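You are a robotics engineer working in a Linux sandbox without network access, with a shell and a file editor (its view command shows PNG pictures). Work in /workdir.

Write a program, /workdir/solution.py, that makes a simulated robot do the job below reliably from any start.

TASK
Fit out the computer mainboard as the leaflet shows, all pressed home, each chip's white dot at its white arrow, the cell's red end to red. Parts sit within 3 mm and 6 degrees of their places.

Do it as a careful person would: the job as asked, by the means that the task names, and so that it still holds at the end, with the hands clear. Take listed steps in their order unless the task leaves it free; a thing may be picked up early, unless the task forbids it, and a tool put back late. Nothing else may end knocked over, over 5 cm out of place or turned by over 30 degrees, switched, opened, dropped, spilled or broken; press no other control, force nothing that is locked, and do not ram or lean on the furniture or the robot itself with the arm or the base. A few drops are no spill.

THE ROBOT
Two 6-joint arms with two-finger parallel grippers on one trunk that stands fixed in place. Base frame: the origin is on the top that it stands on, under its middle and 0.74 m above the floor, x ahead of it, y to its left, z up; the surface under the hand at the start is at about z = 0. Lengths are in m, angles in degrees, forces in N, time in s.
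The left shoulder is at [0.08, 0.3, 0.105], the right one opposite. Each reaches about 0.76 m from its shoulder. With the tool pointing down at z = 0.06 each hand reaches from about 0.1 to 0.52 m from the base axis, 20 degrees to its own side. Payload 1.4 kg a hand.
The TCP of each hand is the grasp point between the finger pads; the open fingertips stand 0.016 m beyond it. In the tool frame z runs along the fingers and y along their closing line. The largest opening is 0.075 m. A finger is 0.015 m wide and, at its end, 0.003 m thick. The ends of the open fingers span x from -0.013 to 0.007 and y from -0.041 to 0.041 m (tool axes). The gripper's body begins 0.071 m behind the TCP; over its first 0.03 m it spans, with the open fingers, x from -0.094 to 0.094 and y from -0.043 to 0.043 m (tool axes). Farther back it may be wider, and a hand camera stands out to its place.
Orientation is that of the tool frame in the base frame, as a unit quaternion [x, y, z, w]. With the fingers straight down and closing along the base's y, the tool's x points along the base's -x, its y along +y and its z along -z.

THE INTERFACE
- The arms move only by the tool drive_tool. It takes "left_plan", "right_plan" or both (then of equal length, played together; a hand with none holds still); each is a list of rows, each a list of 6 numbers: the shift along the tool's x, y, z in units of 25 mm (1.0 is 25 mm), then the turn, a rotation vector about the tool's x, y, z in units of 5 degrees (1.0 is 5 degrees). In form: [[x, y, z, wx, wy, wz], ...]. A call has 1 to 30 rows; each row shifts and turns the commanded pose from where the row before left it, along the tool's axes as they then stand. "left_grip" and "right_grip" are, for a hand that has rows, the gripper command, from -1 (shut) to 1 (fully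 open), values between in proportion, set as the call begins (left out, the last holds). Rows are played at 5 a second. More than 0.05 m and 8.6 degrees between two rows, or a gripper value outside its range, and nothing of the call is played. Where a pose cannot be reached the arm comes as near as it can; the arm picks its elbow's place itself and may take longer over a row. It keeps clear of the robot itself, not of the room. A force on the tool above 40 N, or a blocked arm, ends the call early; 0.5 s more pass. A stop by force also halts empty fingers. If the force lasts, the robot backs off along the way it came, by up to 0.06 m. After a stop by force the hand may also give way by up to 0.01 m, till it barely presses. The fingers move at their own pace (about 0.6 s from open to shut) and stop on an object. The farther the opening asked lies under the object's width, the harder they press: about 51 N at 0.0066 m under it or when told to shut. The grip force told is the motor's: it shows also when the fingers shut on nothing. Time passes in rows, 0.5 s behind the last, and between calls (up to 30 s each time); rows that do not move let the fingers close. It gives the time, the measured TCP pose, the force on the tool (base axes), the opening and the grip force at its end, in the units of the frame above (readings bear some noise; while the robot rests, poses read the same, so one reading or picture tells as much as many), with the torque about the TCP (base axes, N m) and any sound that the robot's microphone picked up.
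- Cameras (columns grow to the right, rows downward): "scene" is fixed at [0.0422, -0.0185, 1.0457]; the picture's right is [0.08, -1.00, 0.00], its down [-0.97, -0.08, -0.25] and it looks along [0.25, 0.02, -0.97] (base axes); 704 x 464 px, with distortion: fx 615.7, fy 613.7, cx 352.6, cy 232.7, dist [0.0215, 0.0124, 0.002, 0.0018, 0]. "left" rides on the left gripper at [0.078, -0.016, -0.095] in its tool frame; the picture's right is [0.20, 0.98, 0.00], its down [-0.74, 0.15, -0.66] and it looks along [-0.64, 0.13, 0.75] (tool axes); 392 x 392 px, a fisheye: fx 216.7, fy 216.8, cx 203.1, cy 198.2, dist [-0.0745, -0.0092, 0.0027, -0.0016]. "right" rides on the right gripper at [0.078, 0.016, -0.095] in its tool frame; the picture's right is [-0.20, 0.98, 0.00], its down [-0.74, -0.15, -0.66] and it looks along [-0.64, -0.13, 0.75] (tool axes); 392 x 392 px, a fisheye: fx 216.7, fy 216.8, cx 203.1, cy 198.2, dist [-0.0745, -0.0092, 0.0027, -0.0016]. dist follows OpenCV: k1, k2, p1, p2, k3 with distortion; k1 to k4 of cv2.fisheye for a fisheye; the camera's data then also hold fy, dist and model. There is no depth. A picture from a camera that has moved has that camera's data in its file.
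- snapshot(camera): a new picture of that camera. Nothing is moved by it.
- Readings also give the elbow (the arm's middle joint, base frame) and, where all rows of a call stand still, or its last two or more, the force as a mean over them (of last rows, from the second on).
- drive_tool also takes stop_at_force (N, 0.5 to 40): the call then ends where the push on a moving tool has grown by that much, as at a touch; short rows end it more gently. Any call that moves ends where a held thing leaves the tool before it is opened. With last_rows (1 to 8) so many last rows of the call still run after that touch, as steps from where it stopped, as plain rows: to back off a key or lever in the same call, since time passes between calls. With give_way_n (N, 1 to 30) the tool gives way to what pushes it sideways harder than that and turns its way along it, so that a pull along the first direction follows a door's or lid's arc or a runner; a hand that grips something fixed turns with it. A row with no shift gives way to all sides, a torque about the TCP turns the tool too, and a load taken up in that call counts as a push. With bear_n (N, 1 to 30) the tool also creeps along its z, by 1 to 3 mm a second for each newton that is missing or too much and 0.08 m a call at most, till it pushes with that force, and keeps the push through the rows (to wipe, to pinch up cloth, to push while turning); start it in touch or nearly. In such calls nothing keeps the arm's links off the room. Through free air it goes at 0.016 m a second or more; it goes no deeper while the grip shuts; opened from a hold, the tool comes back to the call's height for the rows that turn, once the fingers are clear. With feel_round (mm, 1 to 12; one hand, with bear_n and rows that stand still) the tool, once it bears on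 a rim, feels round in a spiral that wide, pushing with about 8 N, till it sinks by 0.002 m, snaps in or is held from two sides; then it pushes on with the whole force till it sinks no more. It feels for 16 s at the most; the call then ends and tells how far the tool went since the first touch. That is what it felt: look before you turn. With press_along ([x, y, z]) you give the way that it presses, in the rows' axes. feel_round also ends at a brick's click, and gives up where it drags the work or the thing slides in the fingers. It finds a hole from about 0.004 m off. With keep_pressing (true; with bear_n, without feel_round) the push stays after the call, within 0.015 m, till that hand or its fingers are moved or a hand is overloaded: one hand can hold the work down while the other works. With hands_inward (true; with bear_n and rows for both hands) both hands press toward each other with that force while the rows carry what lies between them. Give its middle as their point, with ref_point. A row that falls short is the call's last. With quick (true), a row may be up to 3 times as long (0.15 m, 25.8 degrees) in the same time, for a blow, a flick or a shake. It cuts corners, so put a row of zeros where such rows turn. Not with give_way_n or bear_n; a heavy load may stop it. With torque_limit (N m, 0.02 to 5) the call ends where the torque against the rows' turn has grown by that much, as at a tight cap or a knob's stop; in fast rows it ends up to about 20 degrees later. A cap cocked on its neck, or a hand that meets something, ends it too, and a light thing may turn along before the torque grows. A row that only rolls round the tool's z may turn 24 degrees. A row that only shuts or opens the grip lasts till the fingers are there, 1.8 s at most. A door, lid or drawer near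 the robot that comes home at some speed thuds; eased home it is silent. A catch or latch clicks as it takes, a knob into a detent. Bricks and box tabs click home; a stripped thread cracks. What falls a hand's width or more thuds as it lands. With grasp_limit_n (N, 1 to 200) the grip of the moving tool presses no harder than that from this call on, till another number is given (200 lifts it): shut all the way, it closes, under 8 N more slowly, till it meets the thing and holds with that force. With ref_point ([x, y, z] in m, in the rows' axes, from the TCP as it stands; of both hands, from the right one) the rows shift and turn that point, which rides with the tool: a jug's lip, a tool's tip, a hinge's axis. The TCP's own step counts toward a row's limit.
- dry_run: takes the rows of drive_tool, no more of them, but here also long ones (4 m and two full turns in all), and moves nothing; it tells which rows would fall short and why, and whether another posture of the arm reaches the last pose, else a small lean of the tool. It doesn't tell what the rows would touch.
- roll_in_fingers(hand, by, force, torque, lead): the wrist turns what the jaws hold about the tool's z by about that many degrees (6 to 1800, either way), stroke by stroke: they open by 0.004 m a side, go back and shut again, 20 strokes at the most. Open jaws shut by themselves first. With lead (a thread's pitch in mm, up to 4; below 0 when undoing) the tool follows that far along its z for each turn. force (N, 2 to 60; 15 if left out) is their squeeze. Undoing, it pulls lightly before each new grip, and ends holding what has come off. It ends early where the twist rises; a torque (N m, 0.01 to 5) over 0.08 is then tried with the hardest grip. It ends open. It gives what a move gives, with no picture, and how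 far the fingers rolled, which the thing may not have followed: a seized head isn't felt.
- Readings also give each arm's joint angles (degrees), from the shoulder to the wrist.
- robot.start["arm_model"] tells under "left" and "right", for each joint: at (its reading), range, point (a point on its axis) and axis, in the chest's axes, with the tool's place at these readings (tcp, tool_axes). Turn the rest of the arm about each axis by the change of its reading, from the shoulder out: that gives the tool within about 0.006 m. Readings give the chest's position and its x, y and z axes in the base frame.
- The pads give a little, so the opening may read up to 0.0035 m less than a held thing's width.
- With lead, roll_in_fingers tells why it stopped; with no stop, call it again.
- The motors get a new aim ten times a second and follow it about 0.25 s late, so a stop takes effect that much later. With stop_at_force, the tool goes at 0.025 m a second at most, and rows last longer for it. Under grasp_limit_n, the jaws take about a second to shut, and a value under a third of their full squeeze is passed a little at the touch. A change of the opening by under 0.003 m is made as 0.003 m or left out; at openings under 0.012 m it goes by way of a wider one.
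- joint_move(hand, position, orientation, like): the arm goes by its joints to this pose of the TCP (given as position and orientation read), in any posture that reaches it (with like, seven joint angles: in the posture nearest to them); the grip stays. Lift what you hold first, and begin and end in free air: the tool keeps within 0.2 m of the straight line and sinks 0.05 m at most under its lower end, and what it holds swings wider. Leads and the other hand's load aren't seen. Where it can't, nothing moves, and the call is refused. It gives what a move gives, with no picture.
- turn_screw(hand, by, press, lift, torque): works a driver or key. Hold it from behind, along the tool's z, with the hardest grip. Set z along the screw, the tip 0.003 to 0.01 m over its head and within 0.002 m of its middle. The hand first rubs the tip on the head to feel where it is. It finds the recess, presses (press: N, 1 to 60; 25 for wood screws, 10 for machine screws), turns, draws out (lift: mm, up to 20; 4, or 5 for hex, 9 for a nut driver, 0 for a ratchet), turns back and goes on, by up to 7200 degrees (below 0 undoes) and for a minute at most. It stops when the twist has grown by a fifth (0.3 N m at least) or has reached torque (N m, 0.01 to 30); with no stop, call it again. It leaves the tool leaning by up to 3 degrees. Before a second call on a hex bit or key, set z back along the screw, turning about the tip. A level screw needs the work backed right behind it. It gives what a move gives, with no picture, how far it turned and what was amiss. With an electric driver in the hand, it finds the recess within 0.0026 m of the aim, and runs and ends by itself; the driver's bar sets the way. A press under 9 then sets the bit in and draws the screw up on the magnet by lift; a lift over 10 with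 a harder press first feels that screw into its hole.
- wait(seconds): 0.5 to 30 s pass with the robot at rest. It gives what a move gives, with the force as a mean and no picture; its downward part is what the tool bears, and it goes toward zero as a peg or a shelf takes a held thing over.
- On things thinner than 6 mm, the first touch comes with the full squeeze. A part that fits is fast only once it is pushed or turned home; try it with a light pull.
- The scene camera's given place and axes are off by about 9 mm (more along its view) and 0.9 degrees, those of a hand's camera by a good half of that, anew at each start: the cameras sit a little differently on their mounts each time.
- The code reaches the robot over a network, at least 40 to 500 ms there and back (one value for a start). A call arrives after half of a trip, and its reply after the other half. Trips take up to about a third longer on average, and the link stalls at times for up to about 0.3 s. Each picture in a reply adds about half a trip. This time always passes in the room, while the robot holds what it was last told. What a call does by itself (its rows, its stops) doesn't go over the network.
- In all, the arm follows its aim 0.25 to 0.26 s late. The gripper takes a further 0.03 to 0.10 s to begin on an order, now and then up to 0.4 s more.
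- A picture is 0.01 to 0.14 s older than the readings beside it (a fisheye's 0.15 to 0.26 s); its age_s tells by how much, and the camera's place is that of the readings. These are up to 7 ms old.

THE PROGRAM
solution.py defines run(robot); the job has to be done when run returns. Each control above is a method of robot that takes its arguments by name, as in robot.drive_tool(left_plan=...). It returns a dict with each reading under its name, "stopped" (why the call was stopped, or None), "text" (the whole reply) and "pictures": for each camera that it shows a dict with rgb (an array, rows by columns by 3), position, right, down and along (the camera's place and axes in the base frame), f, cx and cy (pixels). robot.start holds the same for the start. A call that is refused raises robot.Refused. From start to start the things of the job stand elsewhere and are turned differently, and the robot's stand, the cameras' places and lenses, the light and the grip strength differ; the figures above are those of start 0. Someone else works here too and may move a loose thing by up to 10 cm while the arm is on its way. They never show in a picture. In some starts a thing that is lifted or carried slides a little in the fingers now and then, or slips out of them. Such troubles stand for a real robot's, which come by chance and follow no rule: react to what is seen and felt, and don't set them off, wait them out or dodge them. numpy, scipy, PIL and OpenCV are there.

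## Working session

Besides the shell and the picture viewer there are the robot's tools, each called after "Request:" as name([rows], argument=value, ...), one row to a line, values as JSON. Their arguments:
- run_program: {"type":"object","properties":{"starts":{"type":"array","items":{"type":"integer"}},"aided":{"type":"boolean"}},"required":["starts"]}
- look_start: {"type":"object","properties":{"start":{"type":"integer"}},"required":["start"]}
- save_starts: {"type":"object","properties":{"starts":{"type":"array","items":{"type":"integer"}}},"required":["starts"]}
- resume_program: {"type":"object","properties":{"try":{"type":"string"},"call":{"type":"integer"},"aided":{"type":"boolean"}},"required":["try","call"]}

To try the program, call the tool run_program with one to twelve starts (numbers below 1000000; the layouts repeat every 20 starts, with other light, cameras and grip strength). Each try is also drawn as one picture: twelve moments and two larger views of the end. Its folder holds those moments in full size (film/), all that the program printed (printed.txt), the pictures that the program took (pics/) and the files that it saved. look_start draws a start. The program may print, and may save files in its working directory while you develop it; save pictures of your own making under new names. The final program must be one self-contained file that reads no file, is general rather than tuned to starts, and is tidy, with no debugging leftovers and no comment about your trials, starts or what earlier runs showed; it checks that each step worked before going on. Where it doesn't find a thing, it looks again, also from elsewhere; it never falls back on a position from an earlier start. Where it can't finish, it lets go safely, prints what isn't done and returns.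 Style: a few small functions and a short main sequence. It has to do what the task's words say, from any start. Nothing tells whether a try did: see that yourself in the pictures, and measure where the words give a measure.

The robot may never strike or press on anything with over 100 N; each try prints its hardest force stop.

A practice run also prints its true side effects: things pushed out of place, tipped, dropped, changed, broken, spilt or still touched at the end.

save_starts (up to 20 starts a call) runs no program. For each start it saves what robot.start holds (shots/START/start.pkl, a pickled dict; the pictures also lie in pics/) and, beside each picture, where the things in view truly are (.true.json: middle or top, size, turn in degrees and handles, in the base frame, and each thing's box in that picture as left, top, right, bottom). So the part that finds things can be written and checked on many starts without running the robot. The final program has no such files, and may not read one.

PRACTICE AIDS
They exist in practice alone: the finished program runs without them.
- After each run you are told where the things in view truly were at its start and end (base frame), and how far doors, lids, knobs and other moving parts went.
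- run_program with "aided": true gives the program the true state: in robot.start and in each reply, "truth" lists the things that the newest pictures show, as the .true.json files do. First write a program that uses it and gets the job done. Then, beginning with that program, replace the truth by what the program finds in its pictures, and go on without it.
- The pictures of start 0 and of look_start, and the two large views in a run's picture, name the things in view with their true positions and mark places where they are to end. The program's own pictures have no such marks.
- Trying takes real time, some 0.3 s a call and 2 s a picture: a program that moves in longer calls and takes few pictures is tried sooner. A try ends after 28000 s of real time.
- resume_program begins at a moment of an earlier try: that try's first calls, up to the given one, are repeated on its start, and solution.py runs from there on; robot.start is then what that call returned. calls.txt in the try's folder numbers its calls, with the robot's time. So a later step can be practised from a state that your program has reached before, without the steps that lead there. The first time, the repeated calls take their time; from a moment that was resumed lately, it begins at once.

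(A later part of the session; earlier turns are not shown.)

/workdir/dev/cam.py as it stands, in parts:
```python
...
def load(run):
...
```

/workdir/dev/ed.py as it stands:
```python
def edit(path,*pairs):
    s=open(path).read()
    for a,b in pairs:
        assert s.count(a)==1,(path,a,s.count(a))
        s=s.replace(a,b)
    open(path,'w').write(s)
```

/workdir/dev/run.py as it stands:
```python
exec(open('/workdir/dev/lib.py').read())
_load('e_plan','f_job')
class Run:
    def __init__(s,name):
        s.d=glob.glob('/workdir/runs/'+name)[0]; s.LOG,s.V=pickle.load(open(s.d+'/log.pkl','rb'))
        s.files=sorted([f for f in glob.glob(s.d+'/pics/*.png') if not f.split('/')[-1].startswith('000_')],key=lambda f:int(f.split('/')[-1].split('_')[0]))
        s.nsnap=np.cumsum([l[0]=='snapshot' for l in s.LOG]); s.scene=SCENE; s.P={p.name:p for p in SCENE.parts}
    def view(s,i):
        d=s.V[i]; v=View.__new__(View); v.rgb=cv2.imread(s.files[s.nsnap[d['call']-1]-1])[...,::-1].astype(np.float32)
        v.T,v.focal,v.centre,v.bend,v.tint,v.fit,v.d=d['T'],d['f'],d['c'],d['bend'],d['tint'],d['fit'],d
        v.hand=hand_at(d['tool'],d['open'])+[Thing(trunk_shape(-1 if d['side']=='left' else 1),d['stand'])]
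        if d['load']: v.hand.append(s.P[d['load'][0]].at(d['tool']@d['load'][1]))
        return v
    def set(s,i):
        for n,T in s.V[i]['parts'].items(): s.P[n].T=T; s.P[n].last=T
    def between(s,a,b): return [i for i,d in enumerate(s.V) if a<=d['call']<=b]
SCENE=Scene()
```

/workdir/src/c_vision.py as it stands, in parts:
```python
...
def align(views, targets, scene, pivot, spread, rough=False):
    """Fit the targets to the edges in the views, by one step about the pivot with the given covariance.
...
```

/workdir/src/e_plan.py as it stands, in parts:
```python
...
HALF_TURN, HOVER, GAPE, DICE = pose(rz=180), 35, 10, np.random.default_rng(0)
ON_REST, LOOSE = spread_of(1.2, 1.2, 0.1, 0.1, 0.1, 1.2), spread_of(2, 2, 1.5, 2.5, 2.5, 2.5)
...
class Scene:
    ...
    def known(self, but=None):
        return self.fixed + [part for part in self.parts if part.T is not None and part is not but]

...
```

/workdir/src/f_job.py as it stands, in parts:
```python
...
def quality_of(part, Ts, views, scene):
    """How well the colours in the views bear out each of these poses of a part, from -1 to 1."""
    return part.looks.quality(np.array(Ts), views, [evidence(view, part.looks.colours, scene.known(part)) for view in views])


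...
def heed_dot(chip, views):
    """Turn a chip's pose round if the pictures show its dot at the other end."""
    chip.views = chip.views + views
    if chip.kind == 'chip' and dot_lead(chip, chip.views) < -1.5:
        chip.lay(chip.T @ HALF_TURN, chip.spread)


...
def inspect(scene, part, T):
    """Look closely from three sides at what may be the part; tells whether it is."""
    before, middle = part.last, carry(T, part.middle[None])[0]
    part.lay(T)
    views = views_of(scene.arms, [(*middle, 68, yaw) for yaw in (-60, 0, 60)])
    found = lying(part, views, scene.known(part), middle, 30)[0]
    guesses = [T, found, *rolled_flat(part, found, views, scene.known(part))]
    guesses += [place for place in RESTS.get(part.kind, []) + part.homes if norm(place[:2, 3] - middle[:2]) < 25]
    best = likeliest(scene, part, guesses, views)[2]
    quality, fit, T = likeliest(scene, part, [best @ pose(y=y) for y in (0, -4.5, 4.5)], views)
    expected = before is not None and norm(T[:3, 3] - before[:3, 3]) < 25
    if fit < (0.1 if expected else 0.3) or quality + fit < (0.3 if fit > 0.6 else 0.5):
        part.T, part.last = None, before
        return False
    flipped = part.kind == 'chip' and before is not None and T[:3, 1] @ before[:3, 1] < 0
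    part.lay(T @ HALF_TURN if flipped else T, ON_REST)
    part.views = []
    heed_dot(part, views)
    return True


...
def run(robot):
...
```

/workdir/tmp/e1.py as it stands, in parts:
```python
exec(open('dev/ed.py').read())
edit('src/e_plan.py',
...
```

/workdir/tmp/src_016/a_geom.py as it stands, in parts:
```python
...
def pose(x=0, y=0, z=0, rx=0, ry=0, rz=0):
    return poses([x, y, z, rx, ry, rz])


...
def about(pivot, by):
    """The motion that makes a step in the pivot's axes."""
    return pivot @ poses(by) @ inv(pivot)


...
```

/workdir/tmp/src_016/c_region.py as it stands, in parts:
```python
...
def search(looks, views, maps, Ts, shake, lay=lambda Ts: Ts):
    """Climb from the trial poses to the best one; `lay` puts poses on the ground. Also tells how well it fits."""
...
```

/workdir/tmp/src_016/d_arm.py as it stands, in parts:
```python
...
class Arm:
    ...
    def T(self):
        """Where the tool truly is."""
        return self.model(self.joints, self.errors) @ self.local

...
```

```bash
cd /workdir && sed -i 's/dot_lead(chip, chip.views) < -1.5/dot_lead(chip, chip.views) < -2/' src/f_job.py; sh dev/tr.sh 017_start81 380 400 | cut -c1-150 | head -32;  sh dev/tr.sh 017_start81 435 450 | cut -c1-150 | head -24; sh dev/tr.sh 017_start80 370 386 | cut -c1-150 | head -24; grep -h "quality memory" runs/017_start8[01]/trace.txt | cut -c1-150
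```

```text
[383] PLAN memory module 2 right from (-80.5 -255.7 35.0 yaw -0 tilt 4) to (-22.0 -95.0 49.0 yaw -0 tilt 0) w 4 slant 4/0 yaw 90 tip -10.0
[385] look 60 r [-86. -256. 79.] corr [-1. 1. 1.1 0.2 0.3 0.2] fit 0.59 
[385] recheck [-0. 0. -0. 0. -0. 0.] ['0.39/61', '0.40/60'] q [-0.4]
[385] picked o 45.0
[386] TROUBLE it no longer lies where it was seen
[386] ===== memory module 2
[389] look 61 r [-70. -260. 93.] corr [-0. -0.6 -0.7 0. -0.1 -0.1] fit 0.69 
[391] look 62 r [-71. -250. 92.] corr [0.4 0.1 -0. -0.3 -0.2 -0.] fit 0.61 
[394] look 63 r [-83. -243. 93.] corr [-0.5 -0.3 0.6 -0.2 0.2 0.2] fit 0.58 
[394] lying memory module 2 (-80.3 -271.7 34.1 yaw 5 tilt 163) q -0.16
[394] measured q -0.11 0.59/206 (-81.4 -255.9 24.9 yaw -0 tilt 9)
[394] measured q -0.51 0.21/80 (-82.5 -272.2 33.3 yaw 5 tilt 164)
[394] measured q -0.49 0.17/71 (-84.8 -275.3 33.8 yaw 4 tilt 13)
[394] measured q -0.65 0.20/117 (-73.2 -256.7 27.8 yaw 3 tilt 89)
[394] measured q -0.28 0.30/85 (-80.6 -256.4 32.7 yaw 2 tilt 167)
[394] measured q -0.71 0.23/98 (-73.9 -261.6 26.6 yaw 1 tilt 91)
[394] measured q -0.11 0.59/206 (-81.4 -255.9 24.9 yaw -0 tilt 9)
[394] measured q -0.10 0.60/212 (-81.3 -255.8 24.8 yaw -0 tilt 10)
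[394] measured q -0.10 0.56/203 (-81.4 -256.3 24.9 yaw 0 tilt 10)
[394] measured q -0.09 0.60/215 (-81.3 -255.4 24.7 yaw -0 tilt 10)
[394] inspect True 0.60/215 (-81.3 -255.4 24.7 yaw -0 tilt 10)
[436] PLAN memory module 3 right from (-41.4 -255.7 35.0 yaw -0 tilt 4) to (-44.0 -95.0 49.0 yaw -0 tilt 0) w 4 slant 4/0 yaw 90 tip -10.0
[438] look 69 r [-47. -255. 78.] corr [-0.6 0.4 0. 0.1 0.1 0.3] fit 0.57 
[438] recheck [0. 0. 0. 0. -0. 0.] ['0.38/64', '0.39/66'] q [-0.36]
[438] picked o 45.0
[439] TROUBLE it no longer lies where it was seen
[439] ===== memory module 3
[441] look 70 r [-32. -262. 94.] corr [-0.7 -0. 0.3 0.2 -0.1 -0.2] fit 0.67 
[443] look 71 r [-31. -251. 94.] corr [0.5 0.5 0.2 -0.2 -0.1 0.] fit 0.66 
[445] look 72 r [-41. -245. 93.] corr [-0.5 -0.4 -0.3 0. -0.1 -0.] fit 0.63 
[445] lying memory module 3 (-41.8 -268.9 34.6 yaw 4 tilt 161) q -0.07
[445] measured q -0.10 0.69/243 (-42.6 -255.9 24.4 yaw 0 tilt 8)
[445] measured q -0.52 0.29/97 (-44.2 -268.3 33.7 yaw 5 tilt 163)
[445] measured q -0.43 0.26/106 (-45.8 -268.0 33.6 yaw 5 tilt 14)
[445] measured q -0.67 0.18/113 (-34.1 -267.1 26.2 yaw 3 tilt 90)
[445] measured q -0.30 0.27/75 (-42.3 -256.9 33.5 yaw 2 tilt 167)
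[445] measured q -0.75 0.29/141 (-34.9 -255.8 27.7 yaw 1 tilt 92)
[445] measured q -0.10 0.69/243 (-42.6 -255.9 24.4 yaw 0 tilt 8)
[445] measured q -0.10 0.65/224 (-42.6 -255.9 24.3 yaw 0 tilt 9)
[445] measured q -0.09 0.57/213 (-42.6 -256.5 24.4 yaw 0 tilt 9)
[445] measured q -0.09 0.65/225 (-42.6 -255.7 24.4 yaw -0 tilt 9)
[445] inspect True 0.65/225 (-42.6 -255.7 24.4 yaw -0 tilt 9)
[371] PLAN memory module 2 right from (-80.5 -255.7 35.0 yaw -0 tilt 4) to (-22.0 -95.0 49.0 yaw -0 tilt 0) w 4 slant 4/0 yaw 90 tip -10.0
[372] TEXT head pan, tilt: [8.8, 53.1]
[373] look 63 r [-86. -254. 77.] corr [-0.8 0.3 0.1 0.1 0.3 0.1] fit 0.55 
[373] recheck [-0. 0. -0. 0. -0. 0.] ['0.39/63', '0.36/59'] q [-0.36]
[373] picked o 44.9
[374] TEXT head pan, tilt: [8.8, 53.1]
[374] TROUBLE it no longer lies where it was seen
[374] ===== memory module 2
[375] TEXT head pan, tilt: [8.8, 53.1]
[376] look 64 r [-73. -264. 92.] corr [-1.2 -0.8 -0.3 -0.1 0.1 -0.1] fit 0.64 
[377] TEXT head pan, tilt: [8.8, 53.1]
[378] look 65 r [-70. -253. 92.] corr [-0.1 0.5 0. -0.1 -0.2 -0.1] fit 0.64 
[379] TEXT head pan, tilt: [8.8, 53.1]
[380] look 66 r [-77. -245. 91.] corr [-0.4 -0.3 0.1 -0. 0. 0.] fit 0.60 
[380] lying memory module 2 (-82.3 -284.6 29.8 yaw 179 tilt 165) q -0.14
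[380] measured q -0.06 0.68/246 (-81.6 -255.7 24.3 yaw -0 tilt 9)
[380] measured q -0.20 0.28/96 (-82.7 -283.1 29.6 yaw 178 tilt 164)
[380] measured q -0.48 0.17/73 (-82.4 -274.0 34.3 yaw 178 tilt 9)
[380] measured q -0.67 0.12/89 (-82.5 -264.4 26.9 yaw 177 tilt 90)
[380] measured q -0.25 0.25/87 (-84.9 -263.8 34.1 yaw 178 tilt 170)
[380] measured q -0.74 0.15/70 (-82.5 -267.9 24.7 yaw -175 tilt 91)
[380] measured q -0.06 0.68/246 (-81.6 -255.7 24.3 yaw -0 tilt 9)
[380] measured q -0.06 0.66/235 (-81.5 -255.7 24.3 yaw -0 tilt 10)
[380] measured q -0.08 0.47/202 (-81.4 -258.6 24.1 yaw 0 tilt 10)
[46 68s]   quality memory module 1 [-0.24 -0.12 -0.05 -0.06 -0.31 -0.22 -0.2  -0.24]
[46 68s]   quality memory module 2 [-0.24 -0.12 -0.05 -0.06 -0.31 -0.22 -0.2  -0.24]
[46 68s]   quality memory module 3 [-0.24 -0.12 -0.05 -0.06 -0.31 -0.22 -0.2  -0.24]
[46 68s]   quality memory module 4 [-0.24 -0.12 -0.05 -0.06 -0.31 -0.22 -0.2  -0.24]
[363 511s]   quality memory module 1 [0.11]
[422 579s]   quality memory module 2 [0.04]
[451 613s]   quality memory module 3 [0.07]
[490 664s]   quality memory module 4 [-0.04]
[47 68s]   quality memory module 1 [-0.1  -0.07 -0.02 -0.05 -0.23 -0.21 -0.14 -0.17]
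[47 68s]   quality memory module 2 [-0.1  -0.07 -0.02 -0.05 -0.23 -0.21 -0.14 -0.17]
[47 68s]   quality memory module 3 [-0.1  -0.07 -0.02 -0.05 -0.23 -0.21 -0.14 -0.17]
[47 68s]   quality memory module 4 [-0.1  -0.07 -0.02 -0.05 -0.23 -0.21 -0.14 -0.17]
[375 464s]   quality memory module 1 [0.08]
[430 522s]   quality memory module 2 [0.04]
[476 572s]   quality memory module 3 [0.01]
[512 608s]   quality memory module 4 [-0.04]
```

```bash
cd /workdir && cat src/c_region.py | sed -n 1,100p
```

```text
# ---------------------------------------------------------------- finding things by their colours

WAYS = Rotation.random(300, 0).apply([0, 0, 1])
FACES = poses([(0, 0, 0, *turn, 0) for turn in ((0, 0), (0, 90), (0, -90), (90, 0), (-90, 0), (0, 180))])
COARSE = np.dstack(np.meshgrid(*[np.arange(98) * 4 + 1.5] * 2))


def shades(rgb):
    """Brightness and two hues, on a log scale."""
    return np.log(np.add(rgb, 12.0)) @ HUES


def likeness(seen, colour):
    """How likely the shades are on a face of the colour, be it in light, shadow or glare."""
    own = shades(colour)
    strength, (a, b) = norm(own[1:]), own[1:] / norm(own[1:])
    widths = np.array([0.5 if colour in (METAL, GAPS, CAPS) else 0.35, 0.05 + 0.25 * strength, 0.045 + 0.06 * strength])
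    off = (seen - own) @ np.array([[1, 0, 0], [0, a, -b], [0, b, a]]) / widths
    return (1 + (off ** 2).sum(-1) / 6) ** -4.5 / (1000 * widths.prod())


def backdrop(view, scene):
    """The colours that the known things give the picture, coarsely; not a number where that is unknown."""
    colours = cast(scene + view.hand, view.T[:3, 3], view.rays(COARSE).reshape(-1, 3))[1].reshape(98, 98, 3)
    colours[(colours == HAND).all(2) | ~view.shows(COARSE)] = np.nan
    return colours


def tint_of(view, scene):
    """The camera's colour cast, told by the mat."""
    mat = (backdrop(view, scene) == MAT).all(2)
    return np.median(shades(sample(view.rgb, COARSE)[mat]), 0) - shades(MAT) if mat.sum() > 150 else view.tint


def evidence(view, colours, scene):
    """For each colour a map from 1 (the pixel has it, and the scene doesn't explain that) to -1."""
    seen, behind = shades(cv2.GaussianBlur(view.rgb, (0, 0), 0.7)) - view.tint, backdrop(view, scene)

    def widened(mask, by):
        return cv2.dilate(np.kron(np.uint8(mask), np.ones((4, 4), np.uint8)), np.ones((by, by))) > 0

    usual = np.zeros(seen.shape[:2])
    for colour in np.unique(behind[~np.isnan(behind[..., 0])], axis=0):
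        there = widened((behind == colour).all(2), 7)
        usual[there] = np.maximum(usual[there], likeness(seen[there], tuple(colour)))
    maps = []
    for colour in colours:
        own, floor = likeness(seen, colour), 0.05 * likeness(shades(colour), colour)
        maps.append((own - usual - floor) / (own + usual + 1.5 * floor))
        if colour == GAPS:
            grooves = cv2.morphologyEx(np.float32(seen[..., 0]), cv2.MORPH_BLACKHAT, np.ones((7, 7)))
            maps[-1] = np.clip(cv2.blur(grooves, (5, 5)) / 0.05 - 1.5, -1, maps[-1])
    return np.where(widened(np.isnan(behind[..., 0]), 3), np.nan, maps)


class Looks:
    """Coloured points on a thing's outside, and how much each of them shows in each of the WAYS."""

    def __init__(self, thing, n):
        points, normals, owners, area = thing.skin(n)
        plain = [solid.colour != VAGUE for solid in thing.solids]
        self.points, self.normals, self.owners = (a[np.take(plain, owners)] for a in (points, normals, owners))
        owners = self.owners
        self.colours = sorted({thing.solids[k].colour for k in owners})
        self.paint = np.array([self.colours.index(thing.solids[k].colour) for k in owners])
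        self.mirrors = np.array([colour in (METAL, GAPS) for colour in self.colours])[self.paint]
        self.middle, alone = thing.middle, [thing.at(pose())]
        telling = np.array([2 if colour in (GOLD, YELLOW, RED, BLUE, GAPS) else 1 for colour in self.colours])[self.paint]
        self.shown = np.zeros((len(WAYS), len(owners)), np.float32)
        for shown, way in zip(self.shown, WAYS):
            rays = self.points - 3000 * way
            free = cast(alone, 3000 * way, rays / norm(rays, axis=1, keepdims=True))[0] > norm(rays, axis=1) - 0.3
            shown[:] = np.maximum(self.normals @ way, 0) * free * telling * area

    def score(self, Ts, views, maps):
        """How far the views bear out each of the poses, and how much of the thing they could show."""
        total, area = np.zeros((2, len(Ts)))
        dull = ~self.mirrors | (Ts[:, 2, :3] @ self.normals.T > 0.6)
        for view, values in zip(views, maps):
            local = carry(np.float32(inv(view.T) @ Ts), np.float32(self.points))
            to_eye = np.einsum('ni,nij->nj', view.T[:3, 3] - Ts[:, :3, 3], Ts[:, :3, :3]) - self.middle
            x, y = np.moveaxis(np.clip(view.pixels(local) + 0.5, 0, 391).astype(int), -1, 0)
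            found = values[self.paint, y, x]
            weight = self.shown[(to_eye @ WAYS.T).argmax(1)] * dull * ~np.isnan(found) * 150 ** 2 / (local ** 2).sum(2)
            total, area = total + (weight * np.nan_to_num(found)).sum(1), area + weight.sum(1)
        return total, area

    def quality(self, Ts, views, maps):
        total, area = self.score(Ts, views, maps)
        return total / (area + 30)


def grounded(thing, Ts, ground):
    """The thing's poses, each raised or lowered till it touches the ground."""
    points = carry(Ts, np.vstack([thing.looks.points[:150], thing.corners[:8], thing.corners[ConvexHull(thing.corners).vertices]]))
    lifts = (ground(points) - points[..., 2]).max(-1)
    return poses(lifts[..., None] * np.eye(6)[2]) @ Ts


def search(looks, views, maps, Ts, shake, lay=lambda Ts: Ts):
```

```bash
cd /workdir && cat > tmp/t55.py <<'E'
import sys,re,glob,numpy as np
rows=[]
for d in sorted(sum([glob.glob('runs/'+a+'*') for a in sys.argv[1:]],[])):
    tag='';M=[]
    for l in open(d+'/trace.txt'):
        m=re.search(r'===== (.*)',l)
        if m: tag=m.group(1)
        m=re.search(r'measured q (\S+) (\S+)/(\d+) (.*)',l)
        if m: M.append((float(m.group(1)),float(m.group(2))*min(int(m.group(3))/60,1),m.group(4)))
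        m=re.search(r' inspect (\w+)',l)
        if m:
            b=max(M[-3:],key=lambda t:t[0]+2*t[1]); rows.append((tag[:9],m.group(1),b[0],b[1],d[5:],l.split()[0],b[2]))
for r in sorted(rows,key=lambda r:r[2]+r[3]):
    if r[2]+r[3]<0.85: print('%-9s %-5s q %.2f fit %.2f'%r[:4],*r[4:])
print(len(rows))
E
python tmp/t55.py 014 015 016 017 | cut -c1-120
```

```text
heat sink False q -0.77 fit 0.25 014_start27 [746 (48.0 29.6 38.8 yaw 180 tilt 0)
left port False q -0.60 fit 0.16 016_start62 [471 (10.1 -173.5 25.2 yaw -86 tilt 82)
heat sink False q -0.41 fit 0.03 014_start27 [711 (-41.5 105.1 62.8 yaw -108 tilt 126)
heat sink False q -0.37 fit 0.00 014_start27 [702 (-88.7 -254.9 39.2 yaw 109 tilt 126)
heat sink False q -0.35 fit 0.01 014_start27 [722 (-54.3 -99.7 72.2 yaw -94 tilt 126)
heat sink False q -0.21 fit 0.01 014_start27 [631 (-24.9 -93.3 66.0 yaw -0 tilt 127)
left port False q -0.21 fit 0.06 016_start62 [438 (47.7 -131.3 47.3 yaw -171 tilt 74)
memory mo False q -0.47 fit 0.33 017_start90 [532 (-23.0 -96.4 35.0 yaw 1 tilt 6)
heat sink False q -0.13 fit 0.00 015_start59 [527 (-92.1 -264.0 40.0 yaw 90 tilt 123)
heat sink False q -0.19 fit 0.08 014_start27 [655 (-61.4 -132.0 61.4 yaw -173 tilt 119)
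heat sink False q -0.10 fit 0.03 014_start27 [647 (-30.3 -60.9 69.4 yaw 89 tilt 125)
heat sink False q -0.03 fit 0.00 014_start27 [675 (-0.8 -9.3 56.9 yaw 121 tilt 125)
left port False q -0.30 fit 0.29 016_start62 [432 (-57.1 -164.3 39.1 yaw 89 tilt 92)
heat sink False q -0.02 fit 0.01 014_start27 [735 (-58.0 -93.9 74.9 yaw -141 tilt 124)
heat sink False q -0.00 fit 0.00 014_start27 [661 (-52.2 -125.5 74.8 yaw 108 tilt 125)
left port False q 0.00 fit 0.00 016_start62 [866 (-276.6 -309.9 5.0 yaw -60 tilt 5)
heat sink False q 0.01 fit 0.02 014_start27 [694 (-89.9 -294.6 39.8 yaw 113 tilt 127)
heat sink False q 0.05 fit 0.00 014_start27 [682 (1.2 -3.0 56.4 yaw -87 tilt 127)
left port False q 0.06 fit 0.03 016_start62 [463 (-248.1 -296.8 7.1 yaw -92 tilt 7)
left port False q -0.28 fit 0.42 016_start62 [840 (-45.4 -159.4 30.1 yaw -88 tilt 78)
left port False q -0.28 fit 0.46 016_start62 [862 (41.9 -160.6 37.0 yaw -87 tilt 115)
modulator False q 0.11 fit 0.09 015_start59 [447 (98.8 -385.8 16.1 yaw 141 tilt 159)
left port False q -0.15 fit 0.41 016_start62 [846 (44.0 -160.9 29.0 yaw 86 tilt 66)
heat sink False q 0.26 fit 0.00 014_start27 [639 (41.2 -184.4 24.9 yaw 75 tilt 98)
left port False q -0.13 fit 0.44 016_start62 [856 (-49.4 -162.4 30.5 yaw -90 tilt 101)
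memory mo True  q -0.09 fit 0.60 017_start81 [394 (-81.3 -255.4 24.7 yaw -0 tilt 10)
heat sink False q 0.39 fit 0.15 014_start27 [617 (60.4 -182.9 23.6 yaw -91 tilt 90)
modulator True  q 0.21 fit 0.34 016_start77 [559 (61.3 -182.8 30.2 yaw 89 tilt 96)
left port False q 0.55 fit 0.01 016_start62 [457 (-293.5 -316.1 4.4 yaw -93 tilt 1)
memory mo True  q -0.09 fit 0.65 017_start81 [445 (-42.6 -255.7 24.4 yaw -0 tilt 9)
modulator True  q 0.27 fit 0.31 017_start97 [558 (60.1 -183.9 34.4 yaw 89 tilt 92)
memory mo True  q -0.05 fit 0.64 014_start22 [520 (-2.6 -93.5 46.5 yaw 179 tilt 175)
memory mo True  q -0.06 fit 0.66 017_start80 [380 (-81.5 -255.7 24.3 yaw -0 tilt 10)
heat sink False q 0.34 fit 0.27 014_start27 [768 (-243.6 463.8 12.8 yaw -89 tilt 128)
left port False q 0.58 fit 0.04 016_start62 [495 (-295.2 -316.7 4.1 yaw -91 tilt 1)
left port False q 0.41 fit 0.21 016_start62 [486 (-295.4 -317.2 4.5 yaw 90 tilt 1)
memory mo True  q 0.35 fit 0.35 014_start22 [553 (-113.8 -0.1 25.8 yaw -2 tilt 155)
right por True  q -0.06 fit 0.78 014_start22 [380 (-49.2 29.7 36.8 yaw 1 tilt 2)
heat sink False q 0.45 fit 0.29 014_start27 [625 (60.3 -181.3 25.2 yaw -91 tilt 100)
modulator True  q 0.41 fit 0.35 014_start23 [615 (86.1 -199.8 30.3 yaw -81 tilt 93)
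modulator True  q 0.32 fit 0.45 016_start63 [602 (66.8 -248.3 32.5 yaw -91 tilt 90)
heat sink True  q 0.44 fit 0.34 014_start27 [784 (60.6 -182.8 23.7 yaw -91 tilt 91)
heat sink False q 0.77 fit 0.01 014_start27 [775 (-291.2 475.5 13.1 yaw 119 tilt 135)
modulator True  q 0.32 fit 0.47 015_start43 [550 (66.4 -247.3 32.7 yaw -91 tilt 90)
memory mo True  q -0.02 fit 0.83 017_start90 [794 (-23.1 -96.2 41.2 yaw -1 tilt 6)
left port True  q -0.11 fit 0.92 017_start96 [294 (-48.2 106.2 36.8 yaw -0 tilt 2)
201
```

```bash
cd /workdir && sed -n 1,75p src/e_plan.py; python - <<'E'
import json,glob
for s in range(20):
    f=glob.glob('shots/%d/pics/*scene*.true.json'%s)
    d=json.load(open(f[0])); d=d if isinstance(d,list) else d.get('things',d)
    print(s,[(t['centre'][0],t['tilt']) for t in d if 'memory' in t['name']])
E
```

```text
# ---------------------------------------------------------------- parts, and how to take hold of them

# A pair of faces to pinch: their middle, the tool's yaw (0: closing along y), the width, and how far beyond
# that middle the fingertips go at best and at least.
Faces = namedtuple('Faces', 'middle yaw width deepest shallowest')
Grip = namedtuple('Grip', 'T width cost')  # the tool's pose in the part's axes
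HALF_TURN, HOVER, GAPE, DICE = pose(rz=180), 35, 10, np.random.default_rng(0)
ON_REST, LOOSE = spread_of(1.2, 1.2, 0.1, 0.1, 0.1, 1.2), spread_of(2, 2, 1.5, 2.5, 2.5, 2.5)
# how the mat's rests and racks hold a part of each kind
RESTS = {'chip': [pose(x, y, 28.8) for x, y in ((30, 232.3), (-40, 320.3), (-110, 320.3), (-40, 232.3),
                                                (30, 320.3), (100, 232.3), (100, 320.3), (-110, 232.3))],
         'memory': [pose(-1 - 39.08 * i, -255.7, 14, ry=-3.57) @ pose(z=21) for i in range(4)],
         'fuse': [pose(118.3, -320.9, 27.3)], 'cell': [pose(114.7, -235.5, 26.9)]}


class Part(Thing):
    """A thing to be fitted at one of its homes, from where it is clear of its socket `rise` mm higher up."""

    def __init__(self, name, kind, solids, homes, rise, faces, needs=None):
        super().__init__(solids)
        self.name, self.kind, self.homes, self.rise, self.faces, self.needs = name, kind, homes, rise, faces, needs
        self.looks, self.last, self.spread, self.views, self.done, self.setbacks = Looks(self, 400), None, None, [], False, 0
        self.shiny = solids[0].mirror and kind != 'sink'

    def lay(self, T, spread=None):
        """Note where it lies; a spread says that this is measured well enough for gripping."""
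        if self.kind in ('cell', 'fuse') and abs(T[2, 1]) < 0.8:
            T = T @ pose(ry=np.degrees(np.arctan2(T[2, 0], T[2, 2])))
        self.T, self.last, self.spread = T, T, spread

    @property
    def pivot(self):
        return pose(*carry(self.last, self.middle[None])[0])


class Scene:
    """All that is known to be on the table."""

    def __init__(self):
        self.fixed = [Thing(shape, pose()) for shape in (board_shape(), bench_shape(), room_shape(), stand_shape(55))]
        self.arms = []
        self.parts = [Part(name, 'chip', chip_shape(length, width, *paint), [pose(x, y, 37)], 4.2,
                           [Faces((0, 0, -2), 90, 2 * width + 2.2, 1.9, -0.5), Faces((0, 0, -2), 0, 2 * length, 1.9, -0.5)])
                      for name, (x, y, length, width, *paint) in CHIPS.items()]
        self.parts += [Part(f'memory module {i + 1}', 'memory', memory_shape(), [pose(x, -95, 49)], 5.6,
                            [Faces((-1.25, 0, -7), 90, 3.8, 3, -1)]) for i, x in enumerate(MEMORY_SLOTS)]
        fuse, sink = pose(-50, -23, 37.8), pose(48, 30, 51)
        self.parts += [
            Part('fuse', 'fuse', fuse_shape(), [fuse, fuse @ HALF_TURN], 3.5, [Faces((0, 0, 0), 90, 5.4, 3, 1.2)]),
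            Part('cell', 'cell', cell_shape(), [pose(52.1, -68.1, 38.2)], 9.2,
                 [Faces((0, 0, 0), 0, 24, -2.3, -4.5), Faces((0, 0, 0), 90, 14.6, 3, 1.4)]),
            Part('modulator', 'can', modulator_shape(), [pose(54.1, -119.25, 51.8)], 5,
                 [Faces((-5, 0, -9.5), 0, 43.4, 3, -3), Faces((0, 6, -9.5), 90, 27.5, 3, -3)]),
            Part('heat sink', 'sink', sink_shape(), [sink, sink @ HALF_TURN], 4.5,
                 [Faces((0, 0, -7), 90, 19.2, 3, -2), Faces((0, 0, -14), 0, 57, 3, 0), Faces((0, 0, -4.5), 0, 51.8, 3, -3)],
                 needs=self.parts[1])]

    def known(self, but=None):
        return self.fixed + [part for part in self.parts if part.T is not None and part is not but]

    def landmarks(self):
        return self.fixed + [part for part in self.parts if part.T is not None and part.spread is not None and not part.shiny]


def slant(T):
    """How far a tool's pose is from pointing straight down."""
    return np.degrees(np.arccos(np.clip(-T[2, 2], -1, 1)))


def grips_on(part, T):
    """The grips from above on a part at the pose T, each as a row from deep to shallow; setbacks shuffle their costs."""
    for (rank, faces), flip, lean in product(enumerate(part.faces), (0, 180), range(-176, 184, 4)):
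        G = pose(*faces.middle) @ upright(0, 0, 0, faces.yaw + flip, lean)
        if slant(T @ G) < 50:
            cost = 12 * rank + 0.5 * slant(T @ G) + DICE.normal() * 5 * max(part.setbacks - 1, 0)
0 [(0.243, 3), (0.282, 3), (0.321, 3), (0.36, 3)]
1 [(0.193, 3), (0.232, 3), (0.271, 3), (0.31, 3)]
2 [(0.243, 3), (0.282, 3), (0.321, 3), (0.36, 3)]
3 [(0.243, 3), (0.282, 3), (0.321, 3), (0.36, 3)]
4 [(0.243, 3), (0.282, 3), (0.321, 3), (0.36, 3)]
5 [(0.243, 3), (0.282, 3), (0.321, 3), (0.36, 3)]
6 [(0.243, 4), (0.282, 4), (0.321, 4), (0.36, 4)]
7 [(0.243, 4), (0.282, 4), (0.321, 4), (0.36, 4)]
8 [(0.243, 3), (0.282, 3), (0.321, 3), (0.36, 3)]
9 [(0.243, 3), (0.282, 3), (0.321, 3), (0.36, 3)]
10 [(0.243, 3), (0.282, 3), (0.321, 3), (0.36, 3)]
11 [(0.243, 3), (0.282, 3), (0.321, 3), (0.36, 3)]
12 [(0.243, 3), (0.282, 3), (0.321, 3), (0.36, 3)]
13 [(0.193, 4), (0.232, 4), (0.271, 4), (0.31, 4)]
14 [(0.243, 3), (0.282, 3), (0.321, 3), (0.36, 3)]
15 [(0.243, 3), (0.282, 3), (0.321, 3), (0.36, 3)]
16 [(0.243, 3), (0.282, 3), (0.321, 3), (0.36, 3)]
17 [(0.193, 3), (0.232, 3), (0.271, 3), (0.31, 3)]
18 [(0.243, 3), (0.282, 3), (0.321, 3), (0.36, 3)]
19 [(0.243, 3), (0.282, 3), (0.321, 3), (0.36, 3)]
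```

```bash
cd /workdir && python - <<'E'
import pickle,glob
for d in sorted(glob.glob('runs/017*'))+sorted(glob.glob('runs/016*'))[:6]:
    LOG,V=pickle.load(open(d+'/log.pkl','rb')); last=None; out=[]
    for n,kw,r in LOG:
        t=[x for x in r.get('truth') or [] if 'memory' in x['name'] and x['centre'][2]<0.027]
        if t:
            s=max(t,key=lambda x:x['centre'][0])['tilt']
            if s!=last: out.append('%d@%.0f'%(s,r.get('time',-1)))
            last=s
    print(d[5:],' '.join(out[:16]))
E
```

```text
017_start62 3@2 4@88 5@106 6@114 7@149 8@154 9@157 6@772
017_start80 3@2 4@86 5@104 6@111 7@115 8@143 9@146 5@636
017_start81 3@2 4@85 5@102 6@108 7@112 8@132 9@144 4@442 9@443 4@587
017_start82 3@2 4@102 5@115 6@120 7@136 8@152 9@156 5@637
017_start84 3@2 4@108 5@117 6@125 7@130 8@133 9@156 5@679
017_start86 4@2 5@120 6@154 7@162 8@169 9@171 6@619
017_start90 3@2 4@106 5@114 6@135 7@147 8@151 9@156 5@916
017_start93 4@2 5@137 6@157 7@173 8@178 9@181 5@608 9@610 5@657
017_start94 3@2 4@112 5@134 6@139 7@163 8@180 9@182 4@678
017_start96 3@2 4@102 5@120 6@125 7@170 8@175 9@178 5@711
017_start97 3@2 4@94 5@113 6@119 7@154 8@161 9@165 5@597
017_start98 3@2 4@96 5@112 6@118 7@160 8@164 9@168 6@611
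016_start41 3@2 4@89 5@103 6@128 7@142 8@146 9@171 5@589
016_start49 3@2 4@98 5@116 6@121 7@125 8@129 9@138 5@794
016_start51 3@3 4@91 5@107 6@148 7@150 8@155 9@184 4@523
016_start55 3@2 4@102 5@120 6@156 7@161 8@167 9@169 5@630
016_start62 3@2 4@89 5@112 6@117 7@146 8@152 9@154 6@858
016_start63 3@2 4@107 5@116 6@121 7@144 8@159 9@162 5@684
```

```bash
cd /workdir && cat > tmp/t56.py <<'E'
exec(open('/workdir/dev/run.py').read())
res={}
for d in sorted(glob.glob('runs/017*')):
    R=Run(d[5:])
    def rests(a,dx=0): return [pose(-1+dx - 39.08 * i, -255.7, 14, ry=-a) @ pose(z=21) for i in range(4)]
    sv=[i for i,v in enumerate(R.V) if v['tag']=='survey' and v['side']=='right' and v['tool'][1,3]<-120][-6:]
    R.set(sv[-1]); views=[R.view(i) for i in sv]; mem=[p for p in R.scene.parts if p.kind=='memory']
    for p in mem: p.T=None
    for a in (3.57,6.5,8,9.3):
        r=np.array(rests(a)); q=quality_of(mem[0],[*r,*r@HALF_TURN],views,R.scene).reshape(2,-1); res.setdefault(('survey',a),[]).append([q[0].min(),(q[0]-q[1]).min()])
    for i,v in enumerate(R.V):
        if v['tag'].startswith('memory') and not v['load'] and abs(v['tool'][1,3]+255)<5 and v['tool'][2,3]<82:
            for a in (3.57,6.5,8,9.3):
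                R.set(i); rs=rests(a)
                for p in mem:
                    if p.T is not None and p.T[2,3]<40: p.T=p.last=min(rs,key=lambda T:norm(T[:3,3]-p.T[:3,3]))
                p=R.P[v['tag']]; view=R.view(i)
                off,_,fit,cnt=align([view],[p],R.scene.known(),p.pivot,ON_REST); T=about(p.pivot,off)@p.T
                res.setdefault(('pick',a),[]).append([quality_of(p,[T],[view],R.scene)[0],fit,cnt,off[0],off[1]])
for k,v in sorted(res.items()):
    v=np.array(v); print(k,len(v),'mean',v.mean(0).round(2),'sd',v.std(0).round(2),'min',v.min(0).round(2))
E
python tmp/t56.py
```

```text
('pick', 3.57) 99 mean [-0.16  0.52 68.82 -0.47 -0.12] sd [ 0.14  0.1  11.26  0.29  0.28] min [-0.51  0.28 39.   -1.22 -0.79]
('pick', 6.5) 99 mean [-0.07  0.62 65.95  0.24 -0.05] sd [0.15 0.11 8.86 0.31 0.19] min [-0.41  0.35 46.   -0.49 -0.55]
('pick', 8) 99 mean [-0.04  0.67 71.99  0.64 -0.02] sd [ 0.16  0.1  10.88  0.31  0.21] min [-0.39  0.41 47.   -0.11 -0.47]
('pick', 9.3) 99 mean [-0.03  0.7  74.34  1.01 -0.  ] sd [0.16 0.11 9.91 0.32 0.22] min [-0.38  0.39 50.    0.26 -0.42]
('survey', 3.57) 12 mean [-0.12  0.11] sd [0.05 0.02] min [-0.24  0.07]
('survey', 6.5) 12 mean [-0.1   0.16] sd [0.04 0.02] min [-0.17  0.14]
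('survey', 8) 12 mean [-0.14  0.16] sd [0.04 0.02] min [-0.2   0.12]
('survey', 9.3) 12 mean [-0.19  0.15] sd [0.05 0.04] min [-0.28  0.1 ]
```

```bash
cd /workdir && sed -i 's/def rests(a,dx=0)/def rests(a,dx=0.6)/; s/(3.57,6.5,8,9.3)/(7,8)/' tmp/t56.py && python tmp/t56.py && python - <<'E'
exec(open('dev/ed.py').read())
edit('src/e_plan.py',("pose(-1 - 39.08 * i, -255.7, 14, ry=-3.57)","pose(-0.4 - 39.08 * i, -255.7, 14, ry=-8)"))
edit('src/f_job.py',("quality + fit < (0.3 if fit > 0.6 else 0.5)","quality + fit < (0.3 if fit > (0.5 if expected else 0.6) else 0.5)"))
E
cat dev/tplan.py | head -30; (python dev/tplan.py 0 1 2 10 13 17 2>&1 | grep -i "memory\|^[0-9]" | cut -c1-150 | head -40)
```

```text
('pick', 7) 99 mean [-0.06  0.65 68.58 -0.21 -0.04] sd [0.15 0.1  9.08 0.31 0.21] min [-0.41  0.4  49.   -0.93 -0.48]
('pick', 8) 99 mean [-0.04  0.68 72.22  0.06 -0.01] sd [ 0.16  0.11 10.73  0.31  0.21] min [-0.39  0.42 48.   -0.68 -0.46]
('survey', 7) 12 mean [-0.07  0.16] sd [0.05 0.03] min [-0.18  0.1 ]
('survey', 8) 12 mean [-0.08  0.16] sd [0.04 0.02] min [-0.15  0.13]
exec(open('/workdir/dev/lib.py').read()); _load('e_plan')
class R: pass
def loose_pose(scene,part,st):
    n={'can':'modulator can','sink':'heat sink'}[part.kind]
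    t=[t for t in truth(st) if t['name']==n][0]; c=np.array(t['centre'])*1000-kit_of(st)
    ground=skyline(scene.known(part)); best=None; sup=np.vstack([part.looks.points,part.corners])
    for a in range(0,360,10):
        T=pose(c[0],c[1],0,rz=t['yaw']+90)@poses([0,0,0,t['tilt']*np.cos(np.radians(a)),t['tilt']*np.sin(np.radians(a)),0])@pose(*-part.middle)
        if t['tilt']>80 and a%180!=90: continue
        P=carry(T,sup); T[2,3]+=(ground(P)-P[:,2]).max(); z=carry(T,part.middle[None])[0,2]
        if best is None or abs(z-c[2])<best[0]: best=(abs(z-c[2]),T)
    return best[1]
scene=Scene()
for st in map(int,sys.argv[1:]):
    r=R(); r.start=pickle.load(open('/workdir/shots/%d/start.pkl'%st,'rb')); arms=[Arm(r,s,scene) for s in('left','right')]
    scene.arms=arms; r.dry_run=lambda **k:{'text':''}
    for a in arms: a.stand=pose(*-kit_of(st))
    for p in scene.parts: p.T=None
    RE=[-210,-198,-218,-186,-221,-254,-210,-200,-210,-233,-209,-210,-245,-210,-210,-210,-203,-210,-220,-166]; RX=[-7,-2,0,4,4,6,-6,1,-7,3,-6,-6,-3,-6,-7,-7,-6,-7,0,-1]
    scene.fixed[-1]=Thing(stand_shape(8),pose(RX[st],RE[st]+210))
    for k,rests in RESTS.items():
        for p,T in zip([p for p in scene.parts if p.kind==k],rests): p.lay(T@HALF_TURN if p.name=='left port chip' else T)
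    for p in scene.parts[-2:]: p.lay(loose_pose(scene,p,st))
    out=[]
    for p in scene.parts:
        s=p.name[:4]+p.name[-1]+':'
        for k in range(5):
            t=time.time()
            way=plan(arms,p)
            if way is None: s+='FAIL(%.0fs)'%(time.time()-t); break
0 procr:l0/0 y90 w16 tip-3.9 | videp:l0/0 y-90 w16 tip-3.9 | clocl:l8/8 y-90 w12 tip-3.5 | systp:l0/0 y90 w16 tip-3.9 | lettp:l0/0 y-90 w16 tip-3.9 | 
1 procr:l0/0 y90 w16 tip-3.9 | videp:l0/0 y-90 w16 tip-3.9 | clocl:l0/0 y-90 w12 tip-3.9 | systp:l0/0 y90 w16 tip-3.9 | lettp:l0/0 y-90 w16 tip-3.9 | 
2 procr:l0/0 y-90 w16 tip-3.9 | videp:l16/16 y-90 w16 tip-2.7 | clocl:l28/28 y-90 w12 tip-1.6 | systp:l0/0 y-90 w16 tip-3.9 | lettp:l0/0 y-90 w16 tip-
10 procr:l0/0 y90 w16 tip-3.9 | videp:l0/0 y90 w16 tip-3.9 | clocl:l0/0 y-90 w12 tip-3.9 | systp:l0/0 y90 w16 tip-3.9 | lettp:l0/0 y90 w16 tip-3.9 | s
13 procr:l0/0 y-90 w16 tip-3.9 | videp:l4/4 y-90 w16 tip-3.9 | clocl:l20/20 y-90 w12 tip-2.3 | systp:l0/0 y-90 w16 tip-3.9 | lettp:l0/0 y-90 w16 tip-3
17 procr:l0/0 y90 w16 tip-3.9 | videp:l0/0 y-90 w16 tip-3.9 | clocl:l0/0 y-90 w12 tip-3.9 | systp:l0/0 y90 w16 tip-3.9 | lettp:l0/0 y-90 w16 tip-3.9 |
```

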